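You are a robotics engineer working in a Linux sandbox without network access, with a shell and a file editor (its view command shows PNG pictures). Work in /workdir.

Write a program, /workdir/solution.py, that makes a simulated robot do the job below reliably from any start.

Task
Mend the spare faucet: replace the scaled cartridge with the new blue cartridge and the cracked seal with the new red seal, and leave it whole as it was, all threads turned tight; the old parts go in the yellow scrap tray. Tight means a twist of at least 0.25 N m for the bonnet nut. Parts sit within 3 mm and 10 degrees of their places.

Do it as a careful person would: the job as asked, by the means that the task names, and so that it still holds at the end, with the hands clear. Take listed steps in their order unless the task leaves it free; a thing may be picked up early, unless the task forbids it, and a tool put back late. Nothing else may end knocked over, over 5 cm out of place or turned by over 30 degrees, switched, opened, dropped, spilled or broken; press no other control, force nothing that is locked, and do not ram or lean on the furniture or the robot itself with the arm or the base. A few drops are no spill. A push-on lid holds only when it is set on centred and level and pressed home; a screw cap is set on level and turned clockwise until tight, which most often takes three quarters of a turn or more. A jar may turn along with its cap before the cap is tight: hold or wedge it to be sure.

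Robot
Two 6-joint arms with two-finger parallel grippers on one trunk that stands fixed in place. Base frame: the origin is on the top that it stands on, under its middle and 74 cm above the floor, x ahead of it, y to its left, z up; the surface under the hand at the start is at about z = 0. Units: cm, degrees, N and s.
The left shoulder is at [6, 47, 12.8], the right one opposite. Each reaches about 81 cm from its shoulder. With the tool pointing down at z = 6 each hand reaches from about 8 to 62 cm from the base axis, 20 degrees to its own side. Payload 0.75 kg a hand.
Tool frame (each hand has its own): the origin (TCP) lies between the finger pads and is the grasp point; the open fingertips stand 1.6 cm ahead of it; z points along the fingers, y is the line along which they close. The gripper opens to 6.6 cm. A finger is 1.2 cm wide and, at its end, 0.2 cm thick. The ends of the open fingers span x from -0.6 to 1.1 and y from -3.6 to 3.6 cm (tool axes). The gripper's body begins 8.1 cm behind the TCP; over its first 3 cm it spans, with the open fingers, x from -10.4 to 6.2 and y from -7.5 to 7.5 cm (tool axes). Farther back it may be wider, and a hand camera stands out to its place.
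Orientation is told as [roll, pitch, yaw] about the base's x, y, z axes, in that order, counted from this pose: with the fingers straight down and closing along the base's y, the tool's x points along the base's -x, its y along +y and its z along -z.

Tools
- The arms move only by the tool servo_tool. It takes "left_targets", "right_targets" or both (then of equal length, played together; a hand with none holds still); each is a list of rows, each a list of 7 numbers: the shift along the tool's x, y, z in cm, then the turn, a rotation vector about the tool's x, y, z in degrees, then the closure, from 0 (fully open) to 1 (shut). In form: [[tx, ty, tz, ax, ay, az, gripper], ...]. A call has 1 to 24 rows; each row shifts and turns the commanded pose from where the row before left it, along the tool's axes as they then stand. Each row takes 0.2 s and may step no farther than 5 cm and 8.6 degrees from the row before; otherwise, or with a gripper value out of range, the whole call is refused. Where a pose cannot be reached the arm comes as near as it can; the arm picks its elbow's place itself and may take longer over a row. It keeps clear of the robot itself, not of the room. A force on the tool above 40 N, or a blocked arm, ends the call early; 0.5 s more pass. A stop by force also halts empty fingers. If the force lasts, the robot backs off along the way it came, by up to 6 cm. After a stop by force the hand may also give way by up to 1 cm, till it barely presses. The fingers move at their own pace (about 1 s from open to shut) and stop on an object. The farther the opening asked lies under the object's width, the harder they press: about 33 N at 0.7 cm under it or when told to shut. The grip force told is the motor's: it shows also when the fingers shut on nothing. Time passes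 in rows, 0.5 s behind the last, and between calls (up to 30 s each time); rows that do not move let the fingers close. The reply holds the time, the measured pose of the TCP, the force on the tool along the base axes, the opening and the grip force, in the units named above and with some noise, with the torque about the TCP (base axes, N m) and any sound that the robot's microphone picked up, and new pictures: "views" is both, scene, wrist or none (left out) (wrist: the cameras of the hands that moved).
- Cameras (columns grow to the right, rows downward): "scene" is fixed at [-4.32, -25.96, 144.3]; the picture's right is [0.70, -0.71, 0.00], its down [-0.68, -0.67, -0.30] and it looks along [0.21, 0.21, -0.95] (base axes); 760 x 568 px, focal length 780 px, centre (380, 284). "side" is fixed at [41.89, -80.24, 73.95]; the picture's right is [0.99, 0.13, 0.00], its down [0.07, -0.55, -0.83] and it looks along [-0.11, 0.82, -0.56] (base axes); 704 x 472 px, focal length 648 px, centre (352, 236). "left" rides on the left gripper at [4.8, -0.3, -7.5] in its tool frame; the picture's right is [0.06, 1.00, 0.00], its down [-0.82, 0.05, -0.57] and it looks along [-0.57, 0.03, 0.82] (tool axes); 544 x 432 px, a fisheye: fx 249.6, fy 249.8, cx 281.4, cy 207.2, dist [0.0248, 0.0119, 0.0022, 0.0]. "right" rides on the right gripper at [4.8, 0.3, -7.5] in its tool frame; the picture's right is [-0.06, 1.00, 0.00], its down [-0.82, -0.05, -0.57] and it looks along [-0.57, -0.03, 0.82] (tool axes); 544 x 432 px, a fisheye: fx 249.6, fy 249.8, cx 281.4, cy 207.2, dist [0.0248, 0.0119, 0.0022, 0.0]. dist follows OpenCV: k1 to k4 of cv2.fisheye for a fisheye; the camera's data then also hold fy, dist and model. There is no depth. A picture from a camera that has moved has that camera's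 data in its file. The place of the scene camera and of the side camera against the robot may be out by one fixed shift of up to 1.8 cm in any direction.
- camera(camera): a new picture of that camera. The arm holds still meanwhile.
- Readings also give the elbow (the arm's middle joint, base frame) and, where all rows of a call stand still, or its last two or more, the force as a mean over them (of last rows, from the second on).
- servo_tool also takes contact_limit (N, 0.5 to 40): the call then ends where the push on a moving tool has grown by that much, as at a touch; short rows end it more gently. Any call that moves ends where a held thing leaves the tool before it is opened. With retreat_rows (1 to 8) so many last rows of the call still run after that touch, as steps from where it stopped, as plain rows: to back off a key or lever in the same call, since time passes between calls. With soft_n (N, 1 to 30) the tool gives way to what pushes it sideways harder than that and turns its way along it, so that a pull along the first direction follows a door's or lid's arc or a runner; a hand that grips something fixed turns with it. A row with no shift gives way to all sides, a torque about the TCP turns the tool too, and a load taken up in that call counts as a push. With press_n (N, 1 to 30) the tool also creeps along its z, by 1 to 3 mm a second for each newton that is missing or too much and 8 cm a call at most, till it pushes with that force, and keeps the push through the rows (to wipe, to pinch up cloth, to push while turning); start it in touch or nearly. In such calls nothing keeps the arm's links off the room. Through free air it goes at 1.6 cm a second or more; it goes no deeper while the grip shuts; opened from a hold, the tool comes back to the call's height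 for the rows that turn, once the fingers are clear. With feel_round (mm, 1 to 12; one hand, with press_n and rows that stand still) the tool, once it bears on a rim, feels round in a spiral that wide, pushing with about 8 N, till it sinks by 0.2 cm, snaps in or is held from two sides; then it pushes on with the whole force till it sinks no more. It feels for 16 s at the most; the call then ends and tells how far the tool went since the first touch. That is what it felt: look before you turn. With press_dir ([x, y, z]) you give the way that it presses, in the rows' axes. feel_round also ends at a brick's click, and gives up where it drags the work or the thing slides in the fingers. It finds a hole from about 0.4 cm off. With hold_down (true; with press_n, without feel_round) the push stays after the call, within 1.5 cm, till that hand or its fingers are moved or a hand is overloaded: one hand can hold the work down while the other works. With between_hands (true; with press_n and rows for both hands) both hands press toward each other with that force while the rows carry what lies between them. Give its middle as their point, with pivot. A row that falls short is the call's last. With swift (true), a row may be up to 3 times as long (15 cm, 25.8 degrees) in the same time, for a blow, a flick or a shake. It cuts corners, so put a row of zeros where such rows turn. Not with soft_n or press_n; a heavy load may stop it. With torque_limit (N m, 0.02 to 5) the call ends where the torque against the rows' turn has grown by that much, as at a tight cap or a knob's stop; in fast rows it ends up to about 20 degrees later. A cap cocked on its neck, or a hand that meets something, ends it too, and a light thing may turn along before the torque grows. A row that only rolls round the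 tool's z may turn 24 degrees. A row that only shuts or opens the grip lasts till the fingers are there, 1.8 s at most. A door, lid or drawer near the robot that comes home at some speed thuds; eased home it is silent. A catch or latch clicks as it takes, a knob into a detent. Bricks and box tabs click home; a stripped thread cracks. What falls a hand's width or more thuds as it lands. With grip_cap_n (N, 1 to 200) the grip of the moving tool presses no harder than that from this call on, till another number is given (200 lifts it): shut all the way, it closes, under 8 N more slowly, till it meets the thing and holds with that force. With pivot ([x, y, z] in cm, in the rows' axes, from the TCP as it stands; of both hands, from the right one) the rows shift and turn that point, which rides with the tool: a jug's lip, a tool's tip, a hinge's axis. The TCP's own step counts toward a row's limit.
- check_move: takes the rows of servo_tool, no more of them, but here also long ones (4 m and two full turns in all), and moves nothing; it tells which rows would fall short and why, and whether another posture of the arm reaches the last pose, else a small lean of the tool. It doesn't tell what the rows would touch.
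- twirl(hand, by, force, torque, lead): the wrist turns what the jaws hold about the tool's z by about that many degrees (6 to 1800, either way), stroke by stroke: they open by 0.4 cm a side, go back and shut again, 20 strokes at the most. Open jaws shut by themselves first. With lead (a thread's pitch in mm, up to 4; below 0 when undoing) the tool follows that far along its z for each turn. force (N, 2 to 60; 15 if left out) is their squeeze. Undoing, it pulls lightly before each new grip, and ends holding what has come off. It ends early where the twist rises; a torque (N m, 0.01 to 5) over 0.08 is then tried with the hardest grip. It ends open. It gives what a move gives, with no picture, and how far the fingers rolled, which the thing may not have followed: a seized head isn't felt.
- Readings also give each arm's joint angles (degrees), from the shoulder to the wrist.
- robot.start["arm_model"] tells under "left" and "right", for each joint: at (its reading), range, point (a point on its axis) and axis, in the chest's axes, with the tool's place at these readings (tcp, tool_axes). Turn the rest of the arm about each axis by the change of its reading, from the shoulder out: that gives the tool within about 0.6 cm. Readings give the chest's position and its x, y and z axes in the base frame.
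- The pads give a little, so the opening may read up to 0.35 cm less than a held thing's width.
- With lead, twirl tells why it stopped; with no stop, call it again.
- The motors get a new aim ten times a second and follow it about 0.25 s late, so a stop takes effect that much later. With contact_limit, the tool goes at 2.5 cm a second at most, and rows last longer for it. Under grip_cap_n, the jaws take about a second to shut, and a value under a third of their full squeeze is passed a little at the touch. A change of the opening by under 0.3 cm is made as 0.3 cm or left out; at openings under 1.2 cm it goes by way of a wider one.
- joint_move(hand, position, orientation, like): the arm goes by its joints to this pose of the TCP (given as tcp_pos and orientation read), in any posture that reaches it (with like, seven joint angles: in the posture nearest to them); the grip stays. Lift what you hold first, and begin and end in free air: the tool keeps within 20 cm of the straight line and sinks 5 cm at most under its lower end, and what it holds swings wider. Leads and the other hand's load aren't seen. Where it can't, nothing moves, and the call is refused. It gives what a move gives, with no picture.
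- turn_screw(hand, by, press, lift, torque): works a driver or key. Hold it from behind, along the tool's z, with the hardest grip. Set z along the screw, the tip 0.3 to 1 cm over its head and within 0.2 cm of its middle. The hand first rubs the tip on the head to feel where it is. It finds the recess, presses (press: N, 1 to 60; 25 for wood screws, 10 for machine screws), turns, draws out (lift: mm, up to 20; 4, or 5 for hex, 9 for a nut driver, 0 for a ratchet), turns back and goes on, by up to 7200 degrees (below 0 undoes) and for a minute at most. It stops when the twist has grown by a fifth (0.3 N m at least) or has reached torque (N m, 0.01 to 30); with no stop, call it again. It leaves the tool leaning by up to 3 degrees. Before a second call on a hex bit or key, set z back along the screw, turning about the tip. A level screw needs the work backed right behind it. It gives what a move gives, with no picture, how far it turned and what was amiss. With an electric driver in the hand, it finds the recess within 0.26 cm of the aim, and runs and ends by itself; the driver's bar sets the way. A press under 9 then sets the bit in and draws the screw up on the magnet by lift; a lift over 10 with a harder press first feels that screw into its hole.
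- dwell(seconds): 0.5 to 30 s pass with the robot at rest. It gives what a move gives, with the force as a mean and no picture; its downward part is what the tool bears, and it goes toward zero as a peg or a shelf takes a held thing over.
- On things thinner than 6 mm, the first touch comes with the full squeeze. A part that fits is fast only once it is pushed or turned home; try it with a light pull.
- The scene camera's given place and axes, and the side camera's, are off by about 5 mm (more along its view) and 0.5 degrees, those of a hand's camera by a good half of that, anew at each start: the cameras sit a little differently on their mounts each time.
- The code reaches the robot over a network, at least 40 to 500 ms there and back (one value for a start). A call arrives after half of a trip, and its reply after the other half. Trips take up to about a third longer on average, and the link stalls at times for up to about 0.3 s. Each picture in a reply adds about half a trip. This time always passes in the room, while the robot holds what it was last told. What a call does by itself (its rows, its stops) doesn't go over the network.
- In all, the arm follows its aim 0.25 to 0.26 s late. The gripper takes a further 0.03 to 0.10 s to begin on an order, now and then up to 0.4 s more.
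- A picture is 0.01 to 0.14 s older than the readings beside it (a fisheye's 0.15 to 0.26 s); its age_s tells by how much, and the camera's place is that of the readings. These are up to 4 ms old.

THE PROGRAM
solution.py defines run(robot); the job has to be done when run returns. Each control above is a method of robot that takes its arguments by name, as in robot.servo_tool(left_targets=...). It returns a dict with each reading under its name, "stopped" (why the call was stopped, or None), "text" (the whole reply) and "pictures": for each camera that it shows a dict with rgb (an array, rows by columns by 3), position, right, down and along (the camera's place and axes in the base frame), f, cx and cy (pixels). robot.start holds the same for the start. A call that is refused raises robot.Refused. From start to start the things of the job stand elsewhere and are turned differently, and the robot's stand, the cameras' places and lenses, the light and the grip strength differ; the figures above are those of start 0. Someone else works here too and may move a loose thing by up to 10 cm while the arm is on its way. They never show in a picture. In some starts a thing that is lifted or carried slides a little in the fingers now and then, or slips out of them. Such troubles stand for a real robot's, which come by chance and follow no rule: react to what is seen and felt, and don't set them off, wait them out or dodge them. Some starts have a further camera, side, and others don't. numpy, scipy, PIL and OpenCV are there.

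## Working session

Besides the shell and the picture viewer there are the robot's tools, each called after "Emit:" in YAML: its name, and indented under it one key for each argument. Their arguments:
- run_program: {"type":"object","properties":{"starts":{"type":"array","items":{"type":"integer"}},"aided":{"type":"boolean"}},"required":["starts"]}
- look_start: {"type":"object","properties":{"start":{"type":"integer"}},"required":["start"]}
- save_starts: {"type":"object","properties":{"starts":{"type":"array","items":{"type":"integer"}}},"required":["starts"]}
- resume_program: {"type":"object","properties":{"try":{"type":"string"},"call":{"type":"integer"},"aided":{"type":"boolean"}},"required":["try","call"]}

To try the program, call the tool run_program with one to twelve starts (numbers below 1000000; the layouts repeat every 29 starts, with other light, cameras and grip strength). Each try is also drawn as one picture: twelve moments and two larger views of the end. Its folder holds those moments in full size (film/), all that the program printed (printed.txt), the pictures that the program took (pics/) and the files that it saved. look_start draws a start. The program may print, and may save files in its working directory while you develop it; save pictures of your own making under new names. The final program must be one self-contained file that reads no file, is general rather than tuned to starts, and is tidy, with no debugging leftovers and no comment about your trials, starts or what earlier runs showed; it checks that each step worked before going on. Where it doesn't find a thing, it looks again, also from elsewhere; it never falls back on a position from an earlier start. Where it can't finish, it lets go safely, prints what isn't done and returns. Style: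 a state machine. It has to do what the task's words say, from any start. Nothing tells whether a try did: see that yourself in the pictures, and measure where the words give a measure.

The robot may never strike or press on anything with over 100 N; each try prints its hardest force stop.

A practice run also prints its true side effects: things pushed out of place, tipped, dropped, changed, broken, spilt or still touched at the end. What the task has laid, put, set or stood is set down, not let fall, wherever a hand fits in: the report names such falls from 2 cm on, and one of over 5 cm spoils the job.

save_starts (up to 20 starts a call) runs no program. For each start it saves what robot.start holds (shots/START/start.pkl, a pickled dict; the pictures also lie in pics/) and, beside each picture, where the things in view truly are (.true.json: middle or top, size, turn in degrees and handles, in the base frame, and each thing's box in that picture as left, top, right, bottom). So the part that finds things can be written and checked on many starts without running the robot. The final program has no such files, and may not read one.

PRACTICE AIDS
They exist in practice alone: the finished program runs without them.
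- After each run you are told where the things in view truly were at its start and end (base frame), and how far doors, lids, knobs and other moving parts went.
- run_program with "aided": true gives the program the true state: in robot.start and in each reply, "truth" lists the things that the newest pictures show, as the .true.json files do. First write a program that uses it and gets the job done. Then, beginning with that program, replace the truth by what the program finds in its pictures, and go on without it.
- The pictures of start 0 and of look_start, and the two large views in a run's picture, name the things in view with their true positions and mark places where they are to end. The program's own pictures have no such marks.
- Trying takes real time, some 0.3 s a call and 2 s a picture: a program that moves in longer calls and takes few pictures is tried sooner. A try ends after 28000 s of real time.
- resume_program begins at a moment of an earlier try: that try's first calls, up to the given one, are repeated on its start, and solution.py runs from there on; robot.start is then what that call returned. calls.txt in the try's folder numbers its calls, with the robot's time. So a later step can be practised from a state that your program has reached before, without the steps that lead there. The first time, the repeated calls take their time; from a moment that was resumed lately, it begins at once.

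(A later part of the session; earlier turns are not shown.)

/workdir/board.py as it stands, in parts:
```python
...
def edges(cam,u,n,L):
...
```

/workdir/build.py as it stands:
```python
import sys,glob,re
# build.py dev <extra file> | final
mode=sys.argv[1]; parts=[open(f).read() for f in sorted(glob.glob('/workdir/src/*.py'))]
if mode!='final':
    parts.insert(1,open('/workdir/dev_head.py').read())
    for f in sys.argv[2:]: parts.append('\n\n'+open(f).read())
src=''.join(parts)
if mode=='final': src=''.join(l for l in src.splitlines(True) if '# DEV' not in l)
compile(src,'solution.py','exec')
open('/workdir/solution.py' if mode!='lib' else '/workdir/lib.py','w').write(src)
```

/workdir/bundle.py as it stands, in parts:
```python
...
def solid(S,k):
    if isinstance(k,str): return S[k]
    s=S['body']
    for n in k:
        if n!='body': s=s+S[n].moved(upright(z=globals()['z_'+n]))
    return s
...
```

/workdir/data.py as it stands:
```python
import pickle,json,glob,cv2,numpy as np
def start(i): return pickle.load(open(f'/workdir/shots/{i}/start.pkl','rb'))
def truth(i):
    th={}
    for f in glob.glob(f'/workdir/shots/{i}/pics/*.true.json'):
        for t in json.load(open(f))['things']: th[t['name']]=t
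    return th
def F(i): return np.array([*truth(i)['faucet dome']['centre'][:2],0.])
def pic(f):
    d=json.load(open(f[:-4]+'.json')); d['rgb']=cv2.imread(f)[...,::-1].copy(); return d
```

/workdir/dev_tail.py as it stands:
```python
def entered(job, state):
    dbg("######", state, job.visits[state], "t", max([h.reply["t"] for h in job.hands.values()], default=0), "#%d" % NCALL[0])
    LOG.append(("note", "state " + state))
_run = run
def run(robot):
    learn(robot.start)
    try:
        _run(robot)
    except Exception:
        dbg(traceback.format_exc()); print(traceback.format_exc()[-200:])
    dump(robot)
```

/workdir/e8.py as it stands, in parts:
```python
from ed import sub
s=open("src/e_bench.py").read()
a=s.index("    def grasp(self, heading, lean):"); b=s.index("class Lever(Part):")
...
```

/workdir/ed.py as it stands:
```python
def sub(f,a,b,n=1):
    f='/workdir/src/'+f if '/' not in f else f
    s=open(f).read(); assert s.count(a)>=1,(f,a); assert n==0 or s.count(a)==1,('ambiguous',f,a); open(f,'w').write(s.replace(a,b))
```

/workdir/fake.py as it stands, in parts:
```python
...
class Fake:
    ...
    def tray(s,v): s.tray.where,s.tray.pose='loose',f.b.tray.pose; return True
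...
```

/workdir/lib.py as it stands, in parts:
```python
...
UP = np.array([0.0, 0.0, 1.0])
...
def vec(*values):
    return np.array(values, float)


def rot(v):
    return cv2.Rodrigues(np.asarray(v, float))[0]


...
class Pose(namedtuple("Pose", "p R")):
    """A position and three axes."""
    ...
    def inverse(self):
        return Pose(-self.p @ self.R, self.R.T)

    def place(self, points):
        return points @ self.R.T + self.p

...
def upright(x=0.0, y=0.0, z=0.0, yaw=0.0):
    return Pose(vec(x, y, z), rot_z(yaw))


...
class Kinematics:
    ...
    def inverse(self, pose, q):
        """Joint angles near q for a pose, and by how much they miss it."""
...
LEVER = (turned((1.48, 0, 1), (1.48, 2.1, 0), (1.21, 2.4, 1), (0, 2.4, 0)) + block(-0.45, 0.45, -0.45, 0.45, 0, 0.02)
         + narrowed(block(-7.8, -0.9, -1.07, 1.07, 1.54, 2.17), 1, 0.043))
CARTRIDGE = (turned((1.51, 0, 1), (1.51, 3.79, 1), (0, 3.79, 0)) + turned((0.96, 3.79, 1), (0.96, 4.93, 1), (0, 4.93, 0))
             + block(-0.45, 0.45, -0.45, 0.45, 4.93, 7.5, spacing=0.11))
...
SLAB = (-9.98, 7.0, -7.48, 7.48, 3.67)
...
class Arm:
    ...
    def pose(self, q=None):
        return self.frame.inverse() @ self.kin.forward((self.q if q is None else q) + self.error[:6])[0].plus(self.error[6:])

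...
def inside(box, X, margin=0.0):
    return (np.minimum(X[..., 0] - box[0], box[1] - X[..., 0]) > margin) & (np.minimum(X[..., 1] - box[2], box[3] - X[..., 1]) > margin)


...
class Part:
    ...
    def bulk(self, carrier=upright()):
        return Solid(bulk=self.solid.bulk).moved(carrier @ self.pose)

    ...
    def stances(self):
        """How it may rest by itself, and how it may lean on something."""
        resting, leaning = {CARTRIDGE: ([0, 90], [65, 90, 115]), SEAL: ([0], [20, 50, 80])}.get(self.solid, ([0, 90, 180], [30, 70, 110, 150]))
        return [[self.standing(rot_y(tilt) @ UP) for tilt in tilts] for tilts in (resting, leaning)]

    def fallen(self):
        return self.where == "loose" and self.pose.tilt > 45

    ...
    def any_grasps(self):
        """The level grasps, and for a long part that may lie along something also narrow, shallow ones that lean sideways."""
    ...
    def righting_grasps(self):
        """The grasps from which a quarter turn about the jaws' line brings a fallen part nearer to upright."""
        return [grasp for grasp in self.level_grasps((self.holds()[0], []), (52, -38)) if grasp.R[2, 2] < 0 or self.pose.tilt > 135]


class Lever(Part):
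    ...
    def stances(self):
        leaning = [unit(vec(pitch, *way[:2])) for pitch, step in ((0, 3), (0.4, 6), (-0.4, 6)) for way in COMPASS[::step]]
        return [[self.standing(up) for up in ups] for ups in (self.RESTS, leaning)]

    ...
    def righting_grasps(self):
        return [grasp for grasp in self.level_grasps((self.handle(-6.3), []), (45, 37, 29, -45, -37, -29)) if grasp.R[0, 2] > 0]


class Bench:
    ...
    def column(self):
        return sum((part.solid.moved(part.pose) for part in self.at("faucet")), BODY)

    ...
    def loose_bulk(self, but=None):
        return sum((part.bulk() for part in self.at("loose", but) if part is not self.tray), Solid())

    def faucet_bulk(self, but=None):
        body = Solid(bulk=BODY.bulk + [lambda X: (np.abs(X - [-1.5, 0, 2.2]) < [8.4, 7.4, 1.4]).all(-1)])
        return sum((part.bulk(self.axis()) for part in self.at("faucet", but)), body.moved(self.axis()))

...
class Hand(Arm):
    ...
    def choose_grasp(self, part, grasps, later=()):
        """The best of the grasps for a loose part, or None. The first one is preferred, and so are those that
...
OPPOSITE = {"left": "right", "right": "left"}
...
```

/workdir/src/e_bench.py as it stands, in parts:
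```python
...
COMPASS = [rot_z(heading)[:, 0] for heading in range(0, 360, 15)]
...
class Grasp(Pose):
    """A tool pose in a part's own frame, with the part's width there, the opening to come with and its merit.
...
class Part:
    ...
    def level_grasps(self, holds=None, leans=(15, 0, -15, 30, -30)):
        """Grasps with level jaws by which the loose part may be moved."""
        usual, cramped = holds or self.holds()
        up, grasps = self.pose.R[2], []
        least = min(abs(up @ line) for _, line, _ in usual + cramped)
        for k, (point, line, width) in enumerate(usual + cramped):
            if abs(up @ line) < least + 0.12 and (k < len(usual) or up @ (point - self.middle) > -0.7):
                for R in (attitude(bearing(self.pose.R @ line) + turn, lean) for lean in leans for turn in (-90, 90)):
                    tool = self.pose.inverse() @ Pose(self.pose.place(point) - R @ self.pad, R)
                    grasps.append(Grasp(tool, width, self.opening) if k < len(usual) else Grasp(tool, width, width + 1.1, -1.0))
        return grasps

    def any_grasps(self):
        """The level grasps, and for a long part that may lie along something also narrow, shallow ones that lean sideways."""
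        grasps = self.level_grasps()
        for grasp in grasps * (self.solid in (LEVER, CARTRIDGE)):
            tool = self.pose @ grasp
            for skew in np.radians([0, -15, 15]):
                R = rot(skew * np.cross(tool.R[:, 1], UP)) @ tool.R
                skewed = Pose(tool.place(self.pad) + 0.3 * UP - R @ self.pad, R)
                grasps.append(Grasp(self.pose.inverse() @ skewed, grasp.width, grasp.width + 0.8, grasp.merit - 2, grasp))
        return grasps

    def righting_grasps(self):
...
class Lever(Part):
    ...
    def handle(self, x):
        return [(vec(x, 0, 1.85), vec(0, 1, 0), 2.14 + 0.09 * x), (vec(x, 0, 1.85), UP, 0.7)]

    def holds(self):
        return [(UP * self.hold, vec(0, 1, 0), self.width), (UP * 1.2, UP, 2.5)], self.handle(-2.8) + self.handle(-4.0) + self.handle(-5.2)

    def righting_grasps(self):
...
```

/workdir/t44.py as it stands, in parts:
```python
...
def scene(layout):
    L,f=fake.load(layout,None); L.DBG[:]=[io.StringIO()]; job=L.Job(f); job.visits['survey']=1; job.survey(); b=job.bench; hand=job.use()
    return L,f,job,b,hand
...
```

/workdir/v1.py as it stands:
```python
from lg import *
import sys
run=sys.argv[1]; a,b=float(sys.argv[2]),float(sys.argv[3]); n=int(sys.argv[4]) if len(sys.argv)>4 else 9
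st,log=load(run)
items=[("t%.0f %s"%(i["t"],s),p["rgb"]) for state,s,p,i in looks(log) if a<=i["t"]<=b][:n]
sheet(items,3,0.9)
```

View /workdir/pics/m.png

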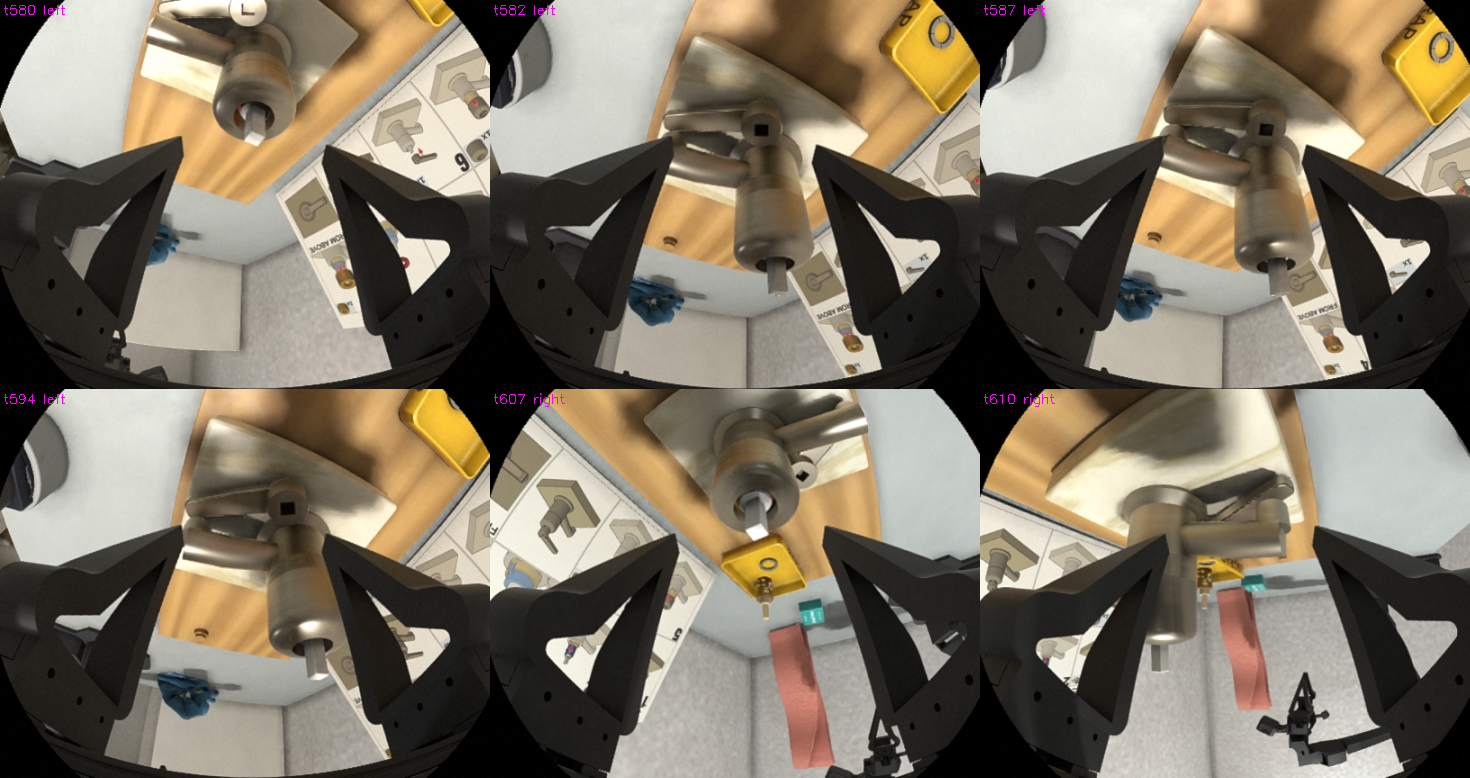

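```bash
cd /workdir && cat > t47.py <<'EOF'
"""how often has a part that fell onto the slab no grasp"""
import fake, numpy as np, sys, io, pickle, os, time
from scipy.spatial import cKDTree
from t44 import scene
def cases(layout,n):
    L,f,job,b,hand=scene(layout); rng=np.random.RandomState(layout); b.tray.where,b.tray.pose='loose',f.b.tray.pose
    P={1:dict(lever=(-4,12,-75),dome=(10.5,10.2,0),nut=(-.5,21,0)),-1:dict(lever=(9,-16,34),dome=(-4,-14,0),nut=(3,-25,0))}[hand.sign]
    b.cartridge.where,b.cartridge.pose='loose',f.b.cartridge.pose; b.seal.where,b.seal.pose='loose',f.b.seal.pose
    order=[b.lever,b.dome,b.nut,b.old_seal,b.old_cartridge,b.cartridge,b.seal]
    for k,part in enumerate(order):
        h=hand if k<3 else job.hands['left' if k<5 else 'right']
        part.where=None; col=cKDTree(b.column().edges[:,:3]); bulk=b.loose_bulk()+b.faucet_bulk()
        for j in range(n if k!=4 else 0):
            st=part.stances()[0]; st=st[rng.randint(len(st))]
            def ok(pose):
                pts=pose.place(part.points)
                return L.inside(L.SLAB,pose.place(part.middle),1) and col.query(pose.place(part.solid.edges[::5,:3]))[0].min()>.15 and not any(t(pts).any() for t in bulk.bulk)
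            while True:
                q=np.array([rng.normal(-3,4),h.sign*rng.normal(2,4),0]); pose=L.upright(q[0],q[1],L.SLAB[4],rng.uniform(0,360))@st
                if ok(pose): break
            part.where,part.pose='loose',pose
            yield L,job,h,part
        part.where='loose'
        if k<3: x,y,yaw=P[part.name.split()[-1]]; part.pose=L.upright(x,y,.87,yaw)@part.stances()[0][0]
        elif k<5: part.pose=L.upright(*[(9,19),(7,24)][k-3],1.3)
        else: part.where,part.pose='faucet',L.upright(z=part.seat)
def one(layout):
    out=[]
    for L,job,h,part in cases(layout,int(sys.argv[1])):
        res=None; t0=time.process_time()
        for hand in (h,job.hands[L.OPPOSITE[h.side]]):
            hand.may_pass=lambda poses:True
            g=hand.choose_grasp(part,part.any_grasps())
            if g is None and hand is h and part.fallen(): g=hand.choose_grasp(part,part.righting_grasps())
            if g is None and hasattr(hand,'choose_shove') and hand.choose_shove(part): res='shove'; break
            if g is not None: res='own' if hand is h else 'other'; break
        c=part.pose.place(part.middle); out.append((part.name,res,layout,c.round(1).tolist(),round(part.pose.yaw),round(part.pose.tilt),round(time.process_time()-t0,1)))
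    return out
if __name__=='__main__':
    from multiprocessing import Pool
    from collections import Counter
    res=sum(Pool(2).map(one,[0,1,2,3]),[])
    for name in dict.fromkeys(r[0] for r in res): print(name,dict(Counter(r[1] for r in res if r[0]==name)),'cpu max',max(r[-1] for r in res if r[0]==name))
    for r in res:
        if r[1] is None and len(sys.argv)>2: print(r)
EOF
python3 build.py dev dev_tail.py; time OMP_NUM_THREADS=1 python3 t47.py 12 v
```

```text
lever {'own': 32, None: 12, 'other': 4} cpu max 0.1
dome {'own': 48} cpu max 0.5
bonnet nut {'own': 45, None: 3} cpu max 0.3
cracked seal {'own': 33, None: 4, 'other': 11} cpu max 0.3
new cartridge {'own': 43, 'other': 3, None: 2} cpu max 0.1
new seal {'other': 12, 'own': 27, None: 9} cpu max 0.3
('lever', None, 0, [-5.8, -0.7, 4.9], -155, 90, 0.1)
('bonnet nut', None, 0, [-7.4, 0.6, 5.0], -234, 0, 0.1)
('cracked seal', None, 0, [-4.9, 1.1, 3.9], -207, 0, 0.1)
('new seal', None, 0, [-5.4, -0.5, 3.9], -171, 0, 0.1)
('lever', None, 1, [-5.2, -3.6, 4.5], -220, 178, 0.1)
('lever', None, 1, [-5.1, 5.1, 4.5], 21, 178, 0.1)
('lever', None, 1, [-4.1, 4.1, 4.9], -256, 90, 0.1)
('lever', None, 1, [-4.1, 4.2, 5.0], -150, 11, 0.1)
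('lever', None, 1, [-2.6, 6.1, 4.5], -199, 178, 0.1)
('cracked seal', None, 1, [-5.6, 1.2, 3.9], -27, 0, 0.1)
('new seal', None, 1, [-8.3, 0.2, 3.9], 53, 0, 0.1)
('lever', None, 2, [-6.0, -2.0, 5.0], -206, 11, 0.1)
('lever', None, 2, [-3.0, -4.8, 4.9], -107, 90, 0.1)
('lever', None, 2, [-4.8, -3.4, 5.0], -47, 11, 0.1)
('bonnet nut', None, 2, [-7.4, -1.3, 5.0], -4, 0, 0.1)
('bonnet nut', None, 2, [-8.9, 0.2, 5.0], 40, 180, 0.1)
('cracked seal', None, 2, [-5.1, -0.4, 3.9], -243, 0, 0.1)
('cracked seal', None, 2, [-8.6, 0.3, 3.9], -29, 0, 0.1)
('new cartridge', None, 2, [-5.8, 4.2, 5.2], -190, 90, 0.0)
('new seal', None, 2, [-7.6, 0.1, 3.9], -3, 0, 0.1)
('new seal', None, 2, [-7.5, -0.6, 3.9], -166, 0, 0.1)
('new seal', None, 2, [-5.4, -0.0, 3.9], -243, 0, 0.1)
('new seal', None, 2, [-5.1, 0.2, 3.9], -87, 0, 0.1)
('lever', None, 3, [-0.2, 4.3, 4.9], -267, 90, 0.1)
('lever', None, 3, [-6.1, 1.1, 4.5], -125, 178, 0.1)
('lever', None, 3, [-2.5, 3.2, 5.0], -165, 11, 0.1)
('new cartridge', None, 3, [-7.3, 3.0, 5.2], 34, 90, 0.0)
('new seal', None, 3, [-5.4, 0.7, 3.9], -93, 0, 0.1)
('new seal', None, 3, [-5.3, 0.1, 3.9], -257, 0, 0.1)
('new seal', None, 3, [-8.5, -0.2, 3.9], 60, 0, 0.1)
real	0m11.256s
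user	0m20.287s
sys	0m0.082s
```

```bash
cd /workdir && cat ed.py && cat > e9.py <<'EOF'
from ed import sub
sub('e_bench.py','''        """The level grasps, and for a long part that may lie along something also narrow, shallow ones that lean sideways."""
        grasps = self.level_grasps()
        for grasp in grasps * (self.solid in (LEVER, CARTRIDGE)):
            tool = self.pose @ grasp
            for skew in np.radians([0, -15, 15]):
                R = rot(skew * np.cross(tool.R[:, 1], UP)) @ tool.R
                skewed = Pose(tool.place(self.pad) + 0.3 * UP - R @ self.pad, R)
                grasps.append(Grasp(self.pose.inverse() @ skewed, grasp.width, grasp.width + 0.8, grasp.merit - 2, grasp))
        return grasps
''','''        """The level grasps, and for a long part that may lie along something also narrow, shallow ones that lean sideways."""
        grasps = self.level_grasps(leans=(15, 0, -15, 30, -30, 43, -43, 55))
        for grasp in grasps * (self.solid in (LEVER, CARTRIDGE)):
            tool = self.pose @ grasp
            for skew in (0, -15, 15, -28, 28):
                R = rot(np.radians(skew) * np.cross(tool.R[:, 1], UP)) @ tool.R
                skewed = Pose(tool.place(self.pad) + 0.3 * UP - R @ self.pad, R)
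                grasps.append(Grasp(self.pose.inverse() @ skewed, grasp.width, grasp.width + 0.8, grasp.merit - 1.5 - abs(skew) / 15, grasp))
        return grasps
''')
sub('e_bench.py','''                    grasps.append(Grasp(tool, width, self.opening) if k < len(usual) else Grasp(tool, width, width + 1.1, -1.0))
''','''                    merit = -1.0 * (k >= len(usual)) - 1.5 * (R[2, 2] > -0.85)
                    grasps.append(Grasp(tool, width, self.opening if k < len(usual) else width + 1.1, merit))
''')
sub('e_bench.py','''        return [(UP * self.hold, vec(0, 1, 0), self.width), (UP * 1.2, UP, 2.5)], self.handle(-2.8) + self.handle(-4.0) + self.handle(-5.2)
''','''        ways = COMPASS[:12:2] if self.pose.tilt > 135 else COMPASS[4:9:4] * (self.pose.tilt < 45)
        hub = [(UP * (0.5 if self.fallen() else self.hold), way, self.width) for way in ways]
        return [(UP * self.hold, vec(0, 1, 0), self.width), (UP * 1.2, UP, 2.5)], hub + self.handle(-2.8) + self.handle(-4.0) + self.handle(-5.2)
''')
EOF
PYTHONPATH=. python3 e9.py; python3 build.py dev dev_tail.py; time OMP_NUM_THREADS=1 python3 t47.py 12 v
```

```text
def sub(f,a,b,n=1):
    f='/workdir/src/'+f if '/' not in f else f
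    s=open(f).read(); assert s.count(a)>=1,(f,a); assert n==0 or s.count(a)==1,('ambiguous',f,a); open(f,'w').write(s.replace(a,b))multiprocessing.pool.RemoteTraceback: 
"""
Traceback (most recent call last):
  File "/workdir/t47.py", line 33, in one
    g=hand.choose_grasp(part,part.any_grasps())
                             ~~~~~~~~~~~~~~~^^
  File "/workdir/solution.py", line 1102, in any_grasps
    grasps = self.level_grasps(leans=(15, 0, -15, 30, -30, 43, -43, 55))
  File "/workdir/solution.py", line 1089, in level_grasps
    usual, cramped = holds or self.holds()
                              ~~~~~~~~~~^^
  File "/workdir/solution.py", line 1137, in holds
    ways = COMPASS[:12:2] if self.pose.tilt > 135 else COMPASS[4:9:4] * (self.pose.tilt < 45)
                                                       ~~~~~~~~~~~~~~~^~~~~~~~~~~~~~~~~~~~~~~
TypeError: can't multiply sequence by non-int of type 'numpy.bool'
"""

The above exception was the direct cause of the following exception:

Traceback (most recent call last):
  File "/workdir/t47.py", line 42, in <module>
    res=sum(Pool(2).map(one,[0,1,2,3]),[])
            ~~~~~~~~~~~^^^^^^^^^^^^^^^
TypeError: can't multiply sequence by non-int of type 'numpy.bool'

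real	0m1.148s
user	0m1.444s
sys	0m0.064s
```

```bash
cd /workdir && cat > e9.py <<'EOF'
from ed import sub
sub('e_bench.py','''COMPASS[:12:2] if self.pose.tilt > 135 else COMPASS[4:9:4] * (self.pose.tilt < 45)''','''COMPASS[:12:2] if self.pose.tilt > 135 else [] if self.fallen() else COMPASS[4:9:4]''')
EOF
PYTHONPATH=. python3 e9.py; python3 build.py dev dev_tail.py; time OMP_NUM_THREADS=1 python3 t47.py 12 v
```

```text
lever {'own': 39, 'other': 6, None: 3} cpu max 0.8
dome {'own': 48} cpu max 0.6
bonnet nut {'own': 47, 'other': 1} cpu max 0.3
cracked seal {'own': 36, 'other': 11, None: 1} cpu max 0.5
new cartridge {'own': 44, 'other': 4} cpu max 0.2
new seal {'other': 13, 'own': 31, None: 4} cpu max 0.6
('lever', None, 1, [-4.1, 4.1, 4.9], -256, 90, 0.1)
('lever', None, 2, [-6.0, -2.0, 5.0], -206, 11, 0.2)
('cracked seal', None, 2, [-5.1, -0.4, 3.9], -243, 0, 0.2)
('new seal', None, 2, [-7.6, 0.1, 3.9], -3, 0, 0.2)
('new seal', None, 2, [-5.4, -0.0, 3.9], -243, 0, 0.2)
('new seal', None, 2, [-5.1, 0.2, 3.9], -87, 0, 0.2)
('lever', None, 3, [-2.5, 3.2, 5.0], -165, 11, 0.2)
('new seal', None, 3, [-5.3, 0.1, 3.9], -257, 0, 0.2)
real	0m19.885s
user	0m34.510s
sys	0m0.100s
```

```bash
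cd /workdir && grep -n "FELL\|TROUBLE\|SEARCH\|== \|TRAY\|held\|loose" runs/020_start340/dbg.txt | cut -c1-200 | sed -n '/scrap\|cracked/,$p' | head -60
```

```text
166:== seized cracked seal t 166.1 #103 l [ 0.17 -0.02 14.66] h-62 l30 w 1.8 F [1.5, -1.1, 0.0] -0.01
167:TROUBLE scrap_seal the cracked seal does not come off alone
169:== find cracked seal t 167.3 #104 l [ 0.2   0.01 14.66] h-62 l30 w 4.4 F [2.8, -4.6, 1.3] 0.0
188:== reached 0.60: [-0.14  0.15  0.01] t 178.3 #115 l [-0.08  0.15 14.72] h-60 l28 w 3.62 F [0.4, -1.5, -1.3] -0.02
196:== reached 0.48: [-0.   -0.14  0.03] t 184.8 #122 l [ 0.06 -0.14 14.62] h-60 l29 w 3.73 F [-0.1, 0.2, -0.4] 0.02
200:== reached 0.36: [-0.02  0.13  0.04] t 188.8 #126 l [ 0.05  0.14 14.51] h-60 l29 w 3.75 F [3.8, -5.9, 0.1] 0.0
206:== reached 0.22: [-0.05  0.1  -0.05] t 194.3 #132 l [ 0.01  0.1  14.28] h-60 l29 w 3.67 F [6.4, -11.4, 2.6] 0.05
207:== seized cracked seal t 195.7 #133 l [-0.04  0.17 14.2 ] h-60 l29 w 2.9 F [1.6, -3.6, 0.6] 0.01
209:  held cracked seal 0.61 [ 0.03  0.02 14.39] tilt 1.7 slid [-0.09  0.01 -0.06] T [ 0.   0.  14.4] -1/2
212:  held cracked seal 0.60 [ 0.01  0.08 17.02] tilt 2.2 slid [-0.    0.   -0.01] T [ 0.   0.  16.9] -1/2
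213:== pulled off t 199.6 #136 l [-0.08  0.22 18.92] h-60 l31 w 2.9 F [0.5, -2.7, -5.7] 0.02
217:  TRAY 0.44 0.26 [ 9.65 20.05  0.89] -93 0.77 [ 8.15 20.67  0.82] -0 0.77 [ 8.15 20.66  0.81] -0 T [ 8.  20.5  0.9] 0/0
221:  held cracked seal 0.65 [ 9.36 20.12  8.35] tilt 0.2 slid [ 0.   -0.   -0.01] T [ 9.4 20.1  8.2] 20/1
222:  loose tray 0.66 [ 8.14 20.68  0.87] 1/0 moved [-0.01  0.02  0.07] T [ 8.  20.5  0.9] 0/0
227:== down cracked seal t 208.9 #144 l [ 9.24 20.1   3.32] h-39 l30 w 2.9 F [3.6, -2.4, -4.0] 0.03
228:  loose cracked seal 0.85 [ 9.35 19.99  1.4 ] 22/0 moved [ 0.01 -0.04  0.12] T [ 9.4 20.   1.3] 20/0
238:== seized scaled cartridge t 220.6 #152 l [-0.07  0.1  15.78] h-90 l28 w 0.8 F [-5.5, 9.1, -1.1] 0.06
240:  held scaled cartridge 0.67 [ 0.03 -0.03 12.4 ] tilt 0.4 slid [-0.26  0.07 -0.09] T [ 0.05  0.1  12.6 ] -1/0
241:== pulled off t 222.8 #153 l [ 0.06  0.1  19.78] h-90 l28 w 0.8 F [-8.7, 13.4, -6.5] 0.05
244:FELL ('scaled cartridge', 'scrap_cartridge', 'long', 0.2) [ 2.14  5.69 19.76] 0.0
245:TROUBLE scrap_cartridge the scaled cartridge slipped from the hand
247:== find scaled cartridge t 226.4 #156 l [ 2.26  5.64 19.74] h-77 l23 w 2.2 F [11.3, -13.9, 3.6] -0.06
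254:  SEARCH scaled cartridge 4 1 0.42 [-1.58  6.35  6.51] -26/110 1 T [-3.33  6.78  3.8 ] -31/90
258:  SEARCH scaled cartridge 4 2 0.54 [-1.67  5.96  5.23] -30/89 1 T [-3.33  6.78  3.8 ] -31/90
262:  loose scaled cartridge 0.68 [0.09 4.59 5.21] -31/89 moved [ 0.03 -0.37  0.03] T [-3.33  6.78  3.8 ] -31/90
263:  loose scaled cartridge 0.62 [0.04 4.68 5.25] -30/89 moved [-0.05  0.09  0.04] T [-3.33  6.78  3.8 ] -31/90
267:== seized scaled cartridge t 243.3 #167 l [-2.15  5.99  6.07] h-29 l29 w 2.83 F [-4.7, 10.5, 0.2] -0.16
268:  held scaled cartridge 0.55 [0.06 4.86 8.2 ] tilt 89.5 slid [-0.15  0.   -0.13] T [-3.33  6.98  6.7 ] -31/90
272:  TRAY 0.42 0.46 [ 9.39 21.81  0.86] -90 0.69 [ 8.16 20.65  0.89] -0 0.69 [ 8.16 20.65  0.88] -0 T [ 8.  20.5  0.9] 0/0
273:TROUBLE scrap_cartridge there is no room to set the scaled cartridge down
278:  TRAY 0.44 0.53 [ 9.64 21.83  0.87] -90 0.71 [ 8.17 20.67  0.88] 0 0.71 [ 8.17 20.66  0.87] -0 T [ 8.  20.5  0.9] 0/0
279:TROUBLE scrap_cartridge there is no room to set the scaled cartridge down
284:  TRAY 0.43 0.49 [ 9.64 22.15  0.87] -90 0.71 [ 8.17 20.67  0.88] 0 0.71 [ 8.16 20.66  0.87] -0 T [ 8.  20.5  0.9] 0/0
285:TROUBLE scrap_cartridge there is no room to set the scaled cartridge down
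290:  TRAY 0.42 0.47 [ 9.39 22.15  0.85] -90 0.69 [ 8.17 20.68  0.89] 0 0.69 [ 8.16 20.67  0.88] -0 T [ 8.  20.5  0.9] 0/0
291:TROUBLE scrap_cartridge there is no room to set the scaled cartridge down
296:  TRAY 0.43 0.47 [ 9.38 22.14  0.86] -90 0.71 [ 8.17 20.67  0.88] 0 0.73 [ 8.16 20.66  0.87] -0 T [ 8.  20.5  0.9] 0/0
297:TROUBLE scrap_cartridge there is no room to set the scaled cartridge down
302:  TRAY 0.44 0.47 [ 9.38 22.15  0.84] -90 0.70 [ 8.16 20.68  0.89] 0 0.71 [ 8.15 20.67  0.88] -0 T [ 8.  20.5  0.9] 0/0
303:TROUBLE scrap_cartridge there is no room to set the scaled cartridge down
308:  TRAY 0.42 0.49 [ 9.37 21.81  0.86] -90 0.73 [ 8.15 20.66  0.88] -0 0.74 [ 8.14 20.65  0.87] -0 T [ 8.  20.5  0.9] 0/0
309:TROUBLE scrap_cartridge there is no room to set the scaled cartridge down
314:  TRAY 0.43 0.42 [ 9.6  22.17  0.87] -89 0.71 [ 8.16 20.67  0.88] 0 0.71 [ 8.15 20.66  0.87] -0 T [ 8.  20.5  0.9] 0/0
315:TROUBLE scrap_cartridge there is no room to set the scaled cartridge down
320:  TRAY 0.42 0.45 [ 9.37 22.15  0.85] -90 0.69 [ 8.15 20.66  0.9 ] -0 0.70 [ 8.14 20.66  0.89] -0 T [ 8.  20.5  0.9] 0/0
321:TROUBLE scrap_cartridge there is no room to set the scaled cartridge down
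325:  held scaled cartridge 0.64 [-6.68 12.36  9.36] tilt 90.3 slid [-0.01 -0.    0.01] T [-8.67 15.83  7.7 ] -61/91
331:== down scaled cartridge t 269.3 #193 l [-7.71 14.53  3.14] h-60 l29 w 2.83 F [-0.9, 1.8, -4.8] -0.07
332:  loose scaled cartridge 0.51 [-6.06 12.57  2.38] -61/89 moved [ 0.35  0.28 -0.  ] T [-7.97 16.13  0.4 ] -61/90
```

```bash
cd /workdir && grep -n "FELL\|TROUBLE\|SEARCH\|== \|gauge" runs/020_start326/dbg.txt | cut -c1-200 | sed -n '/FELL/,$p' | head -24; python3 v1.py 020_start326 478 520 6
```

```text
515:FELL ('dome', 'dome_on', 'after', 0.5) [-0.51  0.76 20.31] 0.0
516:TROUBLE dome_on the dome slipped from the hand
518:== find dome t 480.0 #297 l [-0.41  0.8  20.33] h-56 l20 w 6.55 F [-4.8, 6.5, -2.0] 0.04
521:  gauge dome 0.18 [ 0.03 -0.17 13.64] tilt 2.2 T [-0.6  1.  10.6] -3/30
525:  SEARCH dome 4 1 0.10 [-0.35  5.41  6.35] -90/90 0 T [-0.6  1.  10.6] -3/30
529:  SEARCH dome 18 1 0.34 [-1.92 -5.59  5.67] -3/0 0 T [-0.6  1.  10.6] -3/30
533:  SEARCH dome 4 1 0.15 [ 1.45 -6.13  6.34] 64/90 0 T [-0.6  1.  10.6] -3/30
537:  SEARCH dome 18 1 0.18 [ 4.21 -3.68  5.67] -2/0 0 T [-0.6  1.  10.6] -3/30
541:  SEARCH dome 18 1 0.33 [ 8.78 23.06  4.27] -2/120 1 T [-0.6  1.  10.6] -3/30
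545:  SEARCH dome 4 1 0.25 [ 7.98 23.13  4.26] 73/72 1 T [-0.6  1.  10.6] -3/30
549:  SEARCH dome 4 2 0.15 [ 7.71 23.34  4.39] 77/62 1 T [-0.6  1.  10.6] -3/30
553:  SEARCH dome 18 1 0.15 [-6.13 19.39  3.51] -161/90 0 T [-0.6  1.  10.6] -3/30
557:  SEARCH dome 18 1 0.17 [-12.79  40.09   2.63] -13/90 0 T [-0.6  1.  10.6] -3/30
561:  SEARCH dome 18 1 0.28 [ 5.61 43.87  2.64] -15/90 0 T [-0.6  1.  10.6] -3/30
565:  SEARCH dome 18 1 0.18 [-7.93  6.25  6.31] -76/90 0 T [-0.6  1.  10.6] -3/30
569:  SEARCH dome 18 1 0.26 [14.39  6.07  3.95] 2/116 1 T [-0.6  1.  10.6] -3/30
573:  SEARCH dome 18 1 0.17 [ -1.36 -12.17   3.5 ] -91/90 0 T [-0.6  1.  10.6] -3/30
574:TROUBLE dome_on the left hand does not find the dome
576:== find dome t 322.5 #325 r [-10.27 -47.36  26.12] h0 l1 w 4.42 F [6.3, 2.3, 3.5] 0.0
579:  gauge dome 0.24 [-0.21 -0.03 12.61] tilt 2.7 T [-0.6  1.  10.6] -3/30
583:  SEARCH dome 4 1 0.00 [-0.53  0.84 21.21] 0/0 False T [-0.6  1.  10.6] -3/30
587:  SEARCH dome 18 1 0.16 [-0.99 -7.41  5.7 ] 0/0 0 T [-0.6  1.  10.6] -3/30
591:  SEARCH dome 18 1 0.20 [-4.16  6.65  6.29] -269/90 0 T [-0.6  1.  10.6] -3/30
595:  SEARCH dome 18 1 0.18 [ 13.28 -19.33   2.88] 3/0 0 T [-0.6  1.  10.6] -3/30
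```

View /workdir/pics/m.png

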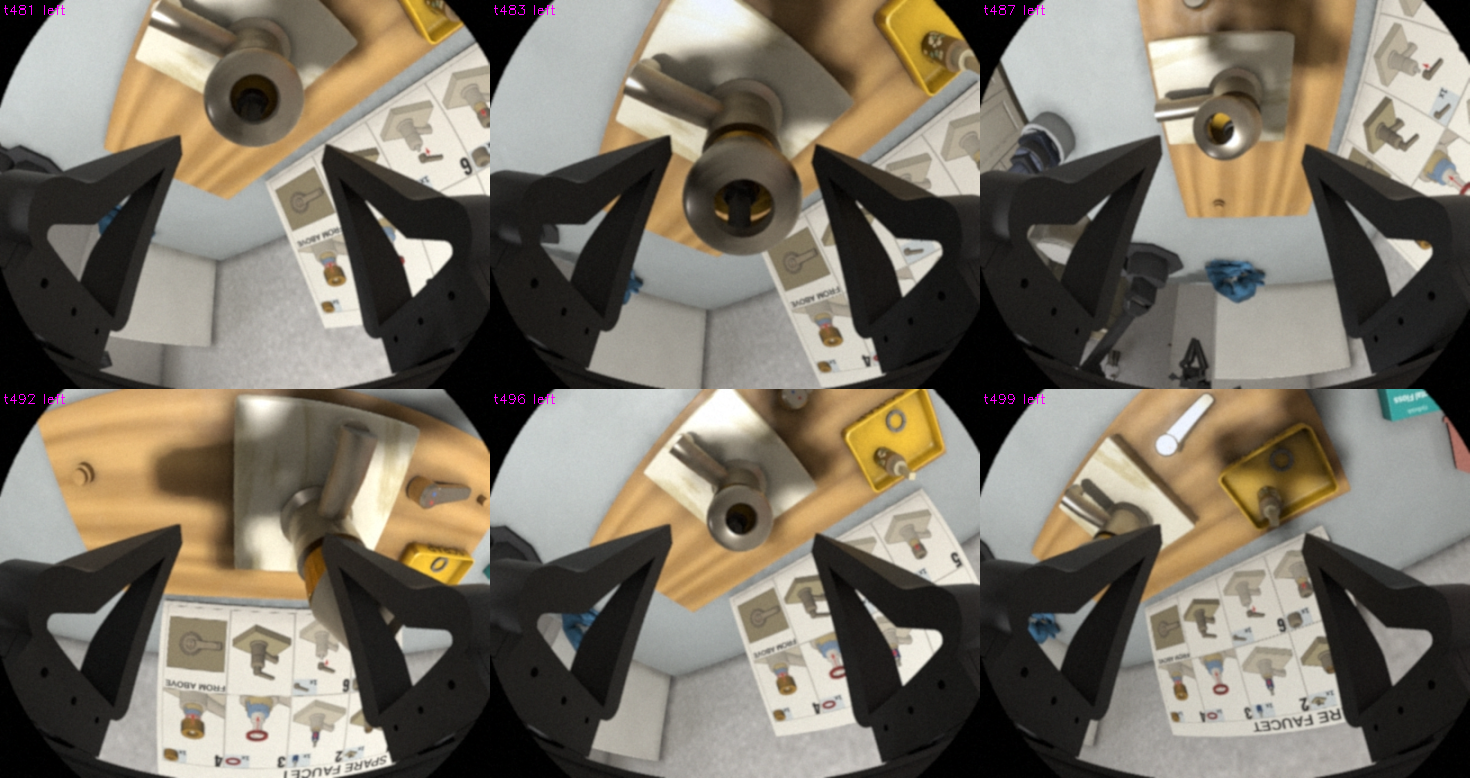

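```bash
cd /workdir && cat src/a_base.py | sed -n 150,300p
```

```text
        q, scale = np.array(q, float), vec(1, 1, 1, 20, 20, 20)
        for _ in range(30):
            now, J = self.forward(q)
            miss, J = scale * pose.change_from(now), scale[:, None] * J
            if np.abs(miss).max() < 2e-3:
                break
            step = np.linalg.solve(J.T @ J + 0.3 * np.eye(6), J.T @ miss)
            q += step * min(1.0, 0.4 / np.abs(step).max())
            q[2] = max(q[2], np.radians(14))
        return q, np.linalg.norm(miss)


# ---------------------------------------------------------------- pictures

def sample(image, uv):
    """Bilinear values of a picture at pixel positions of any shape; zero outside it."""
    flat = uv.reshape(-1, 2)
    table = np.zeros((-(-max(len(flat), 1) // 1024) * 1024, 2), np.float32)
    table[:len(flat)] = np.clip(flat, -9, 9999)
    out = cv2.remap(image, table.reshape(-1, 1024, 2), None, cv2.INTER_LINEAR)
    return out.reshape(-1, *image.shape[2:])[:len(flat)].reshape(*uv.shape[:-1], *image.shape[2:])


def profiles(image, uv, normal, steps):
    return sample(image, uv[:, None] + steps[None, :, None] * normal[:, None])


def peak_centre(strength, steps):
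    """Where along each profile its strongest rise lies, to a fraction of a pixel."""
    top = np.maximum(strength - 0.4 * strength.max(1, keepdims=True), 0) * (strength > 0)
    return (top * steps).sum(1) / (top.sum(1) + 1e-6)


# One finger's corners in the tool frame, y counted outward from its pad: back, tip, tip, pad's edge.
FINGER = np.array([[1.108, 1.6, -0.501], [0.876, 0.0, 1.614], [-0.161, 0.0, 1.617], [-0.722, 0.052, -1.141]])


class View:
    """One picture, the maps drawn from it, and its camera (axes: right, down, along)."""

    def __init__(self, picture):
        axes = np.array([picture["right"], picture["down"], picture["along"]], float).T
        self.pose = Pose(vec(*picture["position"]), nearest_rotation(axes))
        self.focal = vec(picture["f"], picture.get("fy", picture["f"]))
        self.centre = vec(picture["cx"], picture["cy"]) - 0.5
        self.dist = picture.get("dist")
        self.rgb = np.asarray(picture["rgb"], np.float32)
        self.crisp, self.soft = (cv2.GaussianBlur(self.rgb, (0, 0), blur) for blur in (0.7, 1.0))
        red, green, blue = cv2.split(self.soft)
        self.value = np.maximum(np.maximum(red, green), blue)
        self.warmth = (red - blue) / (red + blue + 20)
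        level = np.percentile(self.value[::6, ::6], 85)
        dark = (self.value < 22) | ((self.value < 0.3 * level) & (self.warmth < 0.25))
        self.lit = 1 - cv2.dilate(dark.astype(np.uint8), np.ones((5, 5), np.uint8)).astype(np.float32)
        self.clear, self.cell = np.ones_like(self.value), 0.01
        self._find_edges(self.soft, 1.0)

    def _find_edges(self, image, least_noise):
        gx, gy = (cv2.Sobel(image, -1, *way, scale=0.125) for way in ((1, 0), (0, 1)))
        xx, yy, xy = (cv2.GaussianBlur((a * b).sum(-1), (0, 0), 0.8) for a, b in ((gx, gx), (gy, gy), (gx, gy)))
        self.noise = max(least_noise, 1.5 * float(np.sqrt(np.percentile((xx + yy)[::4, ::4], 55))))
        self.grain = np.dstack([xx - yy, 2 * xy]) / (xx + yy + (1.5 * self.noise) ** 2)[..., None]

    def bold(self, known):
        """The same view, in which only strong edges count, and none that run through the known points."""
        other = copy.copy(self)
        other.crisp, other.clear, other.cell = 100 * np.log(self.crisp + 40), self.clear.copy(), 2.5
        for u, v in np.int32(self.project(known)):
            cv2.circle(other.clear, (int(u), int(v)), 3, 0.0, -1)
        other._find_edges(100 * np.log(self.soft + 40), 3.0)
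        other.grain *= other.clear[..., None]
        return other

    def posed(self, pose):
        """The same picture, with the camera's pose given in another frame."""
        other = copy.copy(self)
        other.pose = pose
        return other

    def mask_hand(self, mount, width):
        """Leaves out the fingers and the dark corners; `mount` is the camera's pose in the tool frame."""
        cv2.circle(self.clear, tuple(int(v) for v in self.centre), 480, 0.0, 400)
        for sign in (-1, 1):
            back, tip, heel, root = self.posed(mount).project((FINGER + [0, width / 2, 0]) * [1, sign, 1])
            shape = np.int32([back, tip, heel, root, 5 * root - 4 * heel, back + [600 * sign, 600], back + [600 * sign, 0]])
            cv2.fillPoly(self.clear, [shape], 0.0)
            cv2.polylines(self.clear, [shape], True, 0.0, 6)

    def _bend(self, angle):
        k, a = self.dist, angle * angle
        return 1 + a * (k[0] + a * (k[1] + a * (k[2] + a * k[3])))

    def project(self, points):
        X = self.pose.local(points)
        if self.dist is None:
            return X[..., :2] / np.maximum(X[..., 2:], 1e-3) * self.focal + self.centre
        radius = level_length(X) + 1e-9
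        angle = np.arctan2(radius, X[..., 2])
        return X[..., :2] * (angle * self._bend(angle) / radius)[..., None] * self.focal + self.centre

    def at_height(self, uv, z):
        """Where the rays through these pixels meet a level plane."""
        m = (np.asarray(uv, float) - self.centre) / self.focal
        radius = np.linalg.norm(m, axis=-1, keepdims=True) + 1e-9
        angle = np.arctan(radius)
        for _ in range(0 if self.dist is None else 8):
            angle = radius / self._bend(angle)
        rays = np.concatenate([m * np.sin(angle) / radius, np.cos(angle)], -1) @ self.pose.R.T
        return self.pose.p + rays * (z - self.pose.p[2]) / np.minimum(rays[..., 2:], -1e-3)

    def slope(self, points):
        """Pixels of the points, and how they move for each cm of shift."""
        uv = self.project(points)
        return uv, np.stack([self.project(points + 1e-3 * e) - uv for e in np.eye(3)], -1) * 1e3

    def edge_frame(self, points, tangents, outward):
        """Pixels of edge points, their outward normals in the picture, and how far they move along these per cm."""
        uv, slope = self.slope(points)
        along = unit(np.einsum("nij,nj->ni", slope, tangents))
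        normal = np.c_[along[:, 1], -along[:, 0]]
        normal *= np.where(np.einsum("ni,nij,nj->n", normal, slope, outward) < 0, -1, 1)[:, None]
        return uv, normal, np.einsum("ni,nij->nj", normal, slope)


def fit_mount(view, width):
    """For a view posed in the tool frame: the camera position at which the fingers' outline fits, and how well."""
    points, tangents, outward = [], [], []
    for sign in (-1, 1):
        corner = (FINGER + [0, width / 2, 0]) * [1, sign, 1]
        for a, b, t, out in ((1, 0, np.linspace(0.12, 1, 14), [1, 0, 1]), (1, 2, np.linspace(0.2, 0.8, 8), [0, -sign, 0]),
                             (2, 3, np.linspace(0.08, 1, 14), [0, -sign, 0])):
            points.append(corner[a] + t[:, None] * (corner[b] - corner[a]))
            tangents.append(np.tile(corner[b] - corner[a], (len(t), 1)))
            outward.append(np.tile(out, (len(t), 1)))
    points, tangents, outward = np.vstack(points), np.vstack(tangents), np.vstack(outward)
    normal, (uv, slope) = view.edge_frame(points, tangents, outward)[1], view.slope(points)
    span = np.arange(-0.8, 0.81, 0.08)
    shifts = grid(span, span, span[::2])
    moved = uv + (shifts @ slope.reshape(-1, 3).T).reshape(len(shifts), -1, 2)
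    level = np.log(view.value + 15)
    inner = sample(level, moved - 2.5 * normal)
    score = np.clip(sample(level, moved + 2.5 * normal) - inner, -0.3, 0.7).sum(1) - 0.5 * inner.sum(1)
    shift, steps = shifts[score.argmax()], np.arange(-4, 4.1, 0.5)
    for scale in (2.0, 0.8, 0.8):
        uv, normal, gain = view.edge_frame(points + shift, tangents, outward)
        grey = profiles(view.rgb, uv, normal, steps).mean(-1)
        miss = peak_centre(grey[:, 2:] - grey[:, :-2], steps[1:-1])
        weight = np.clip((grey[:, -3:] - grey[:, :3]).mean(1) / 25, 0, 1) ** 2 / (1 + (miss / scale) ** 2)
        shift = shift + np.linalg.solve(gain.T @ (gain * weight[:, None]) + np.eye(3), gain.T @ (weight * miss))
    return view.pose.p - shift, weight.mean()
```

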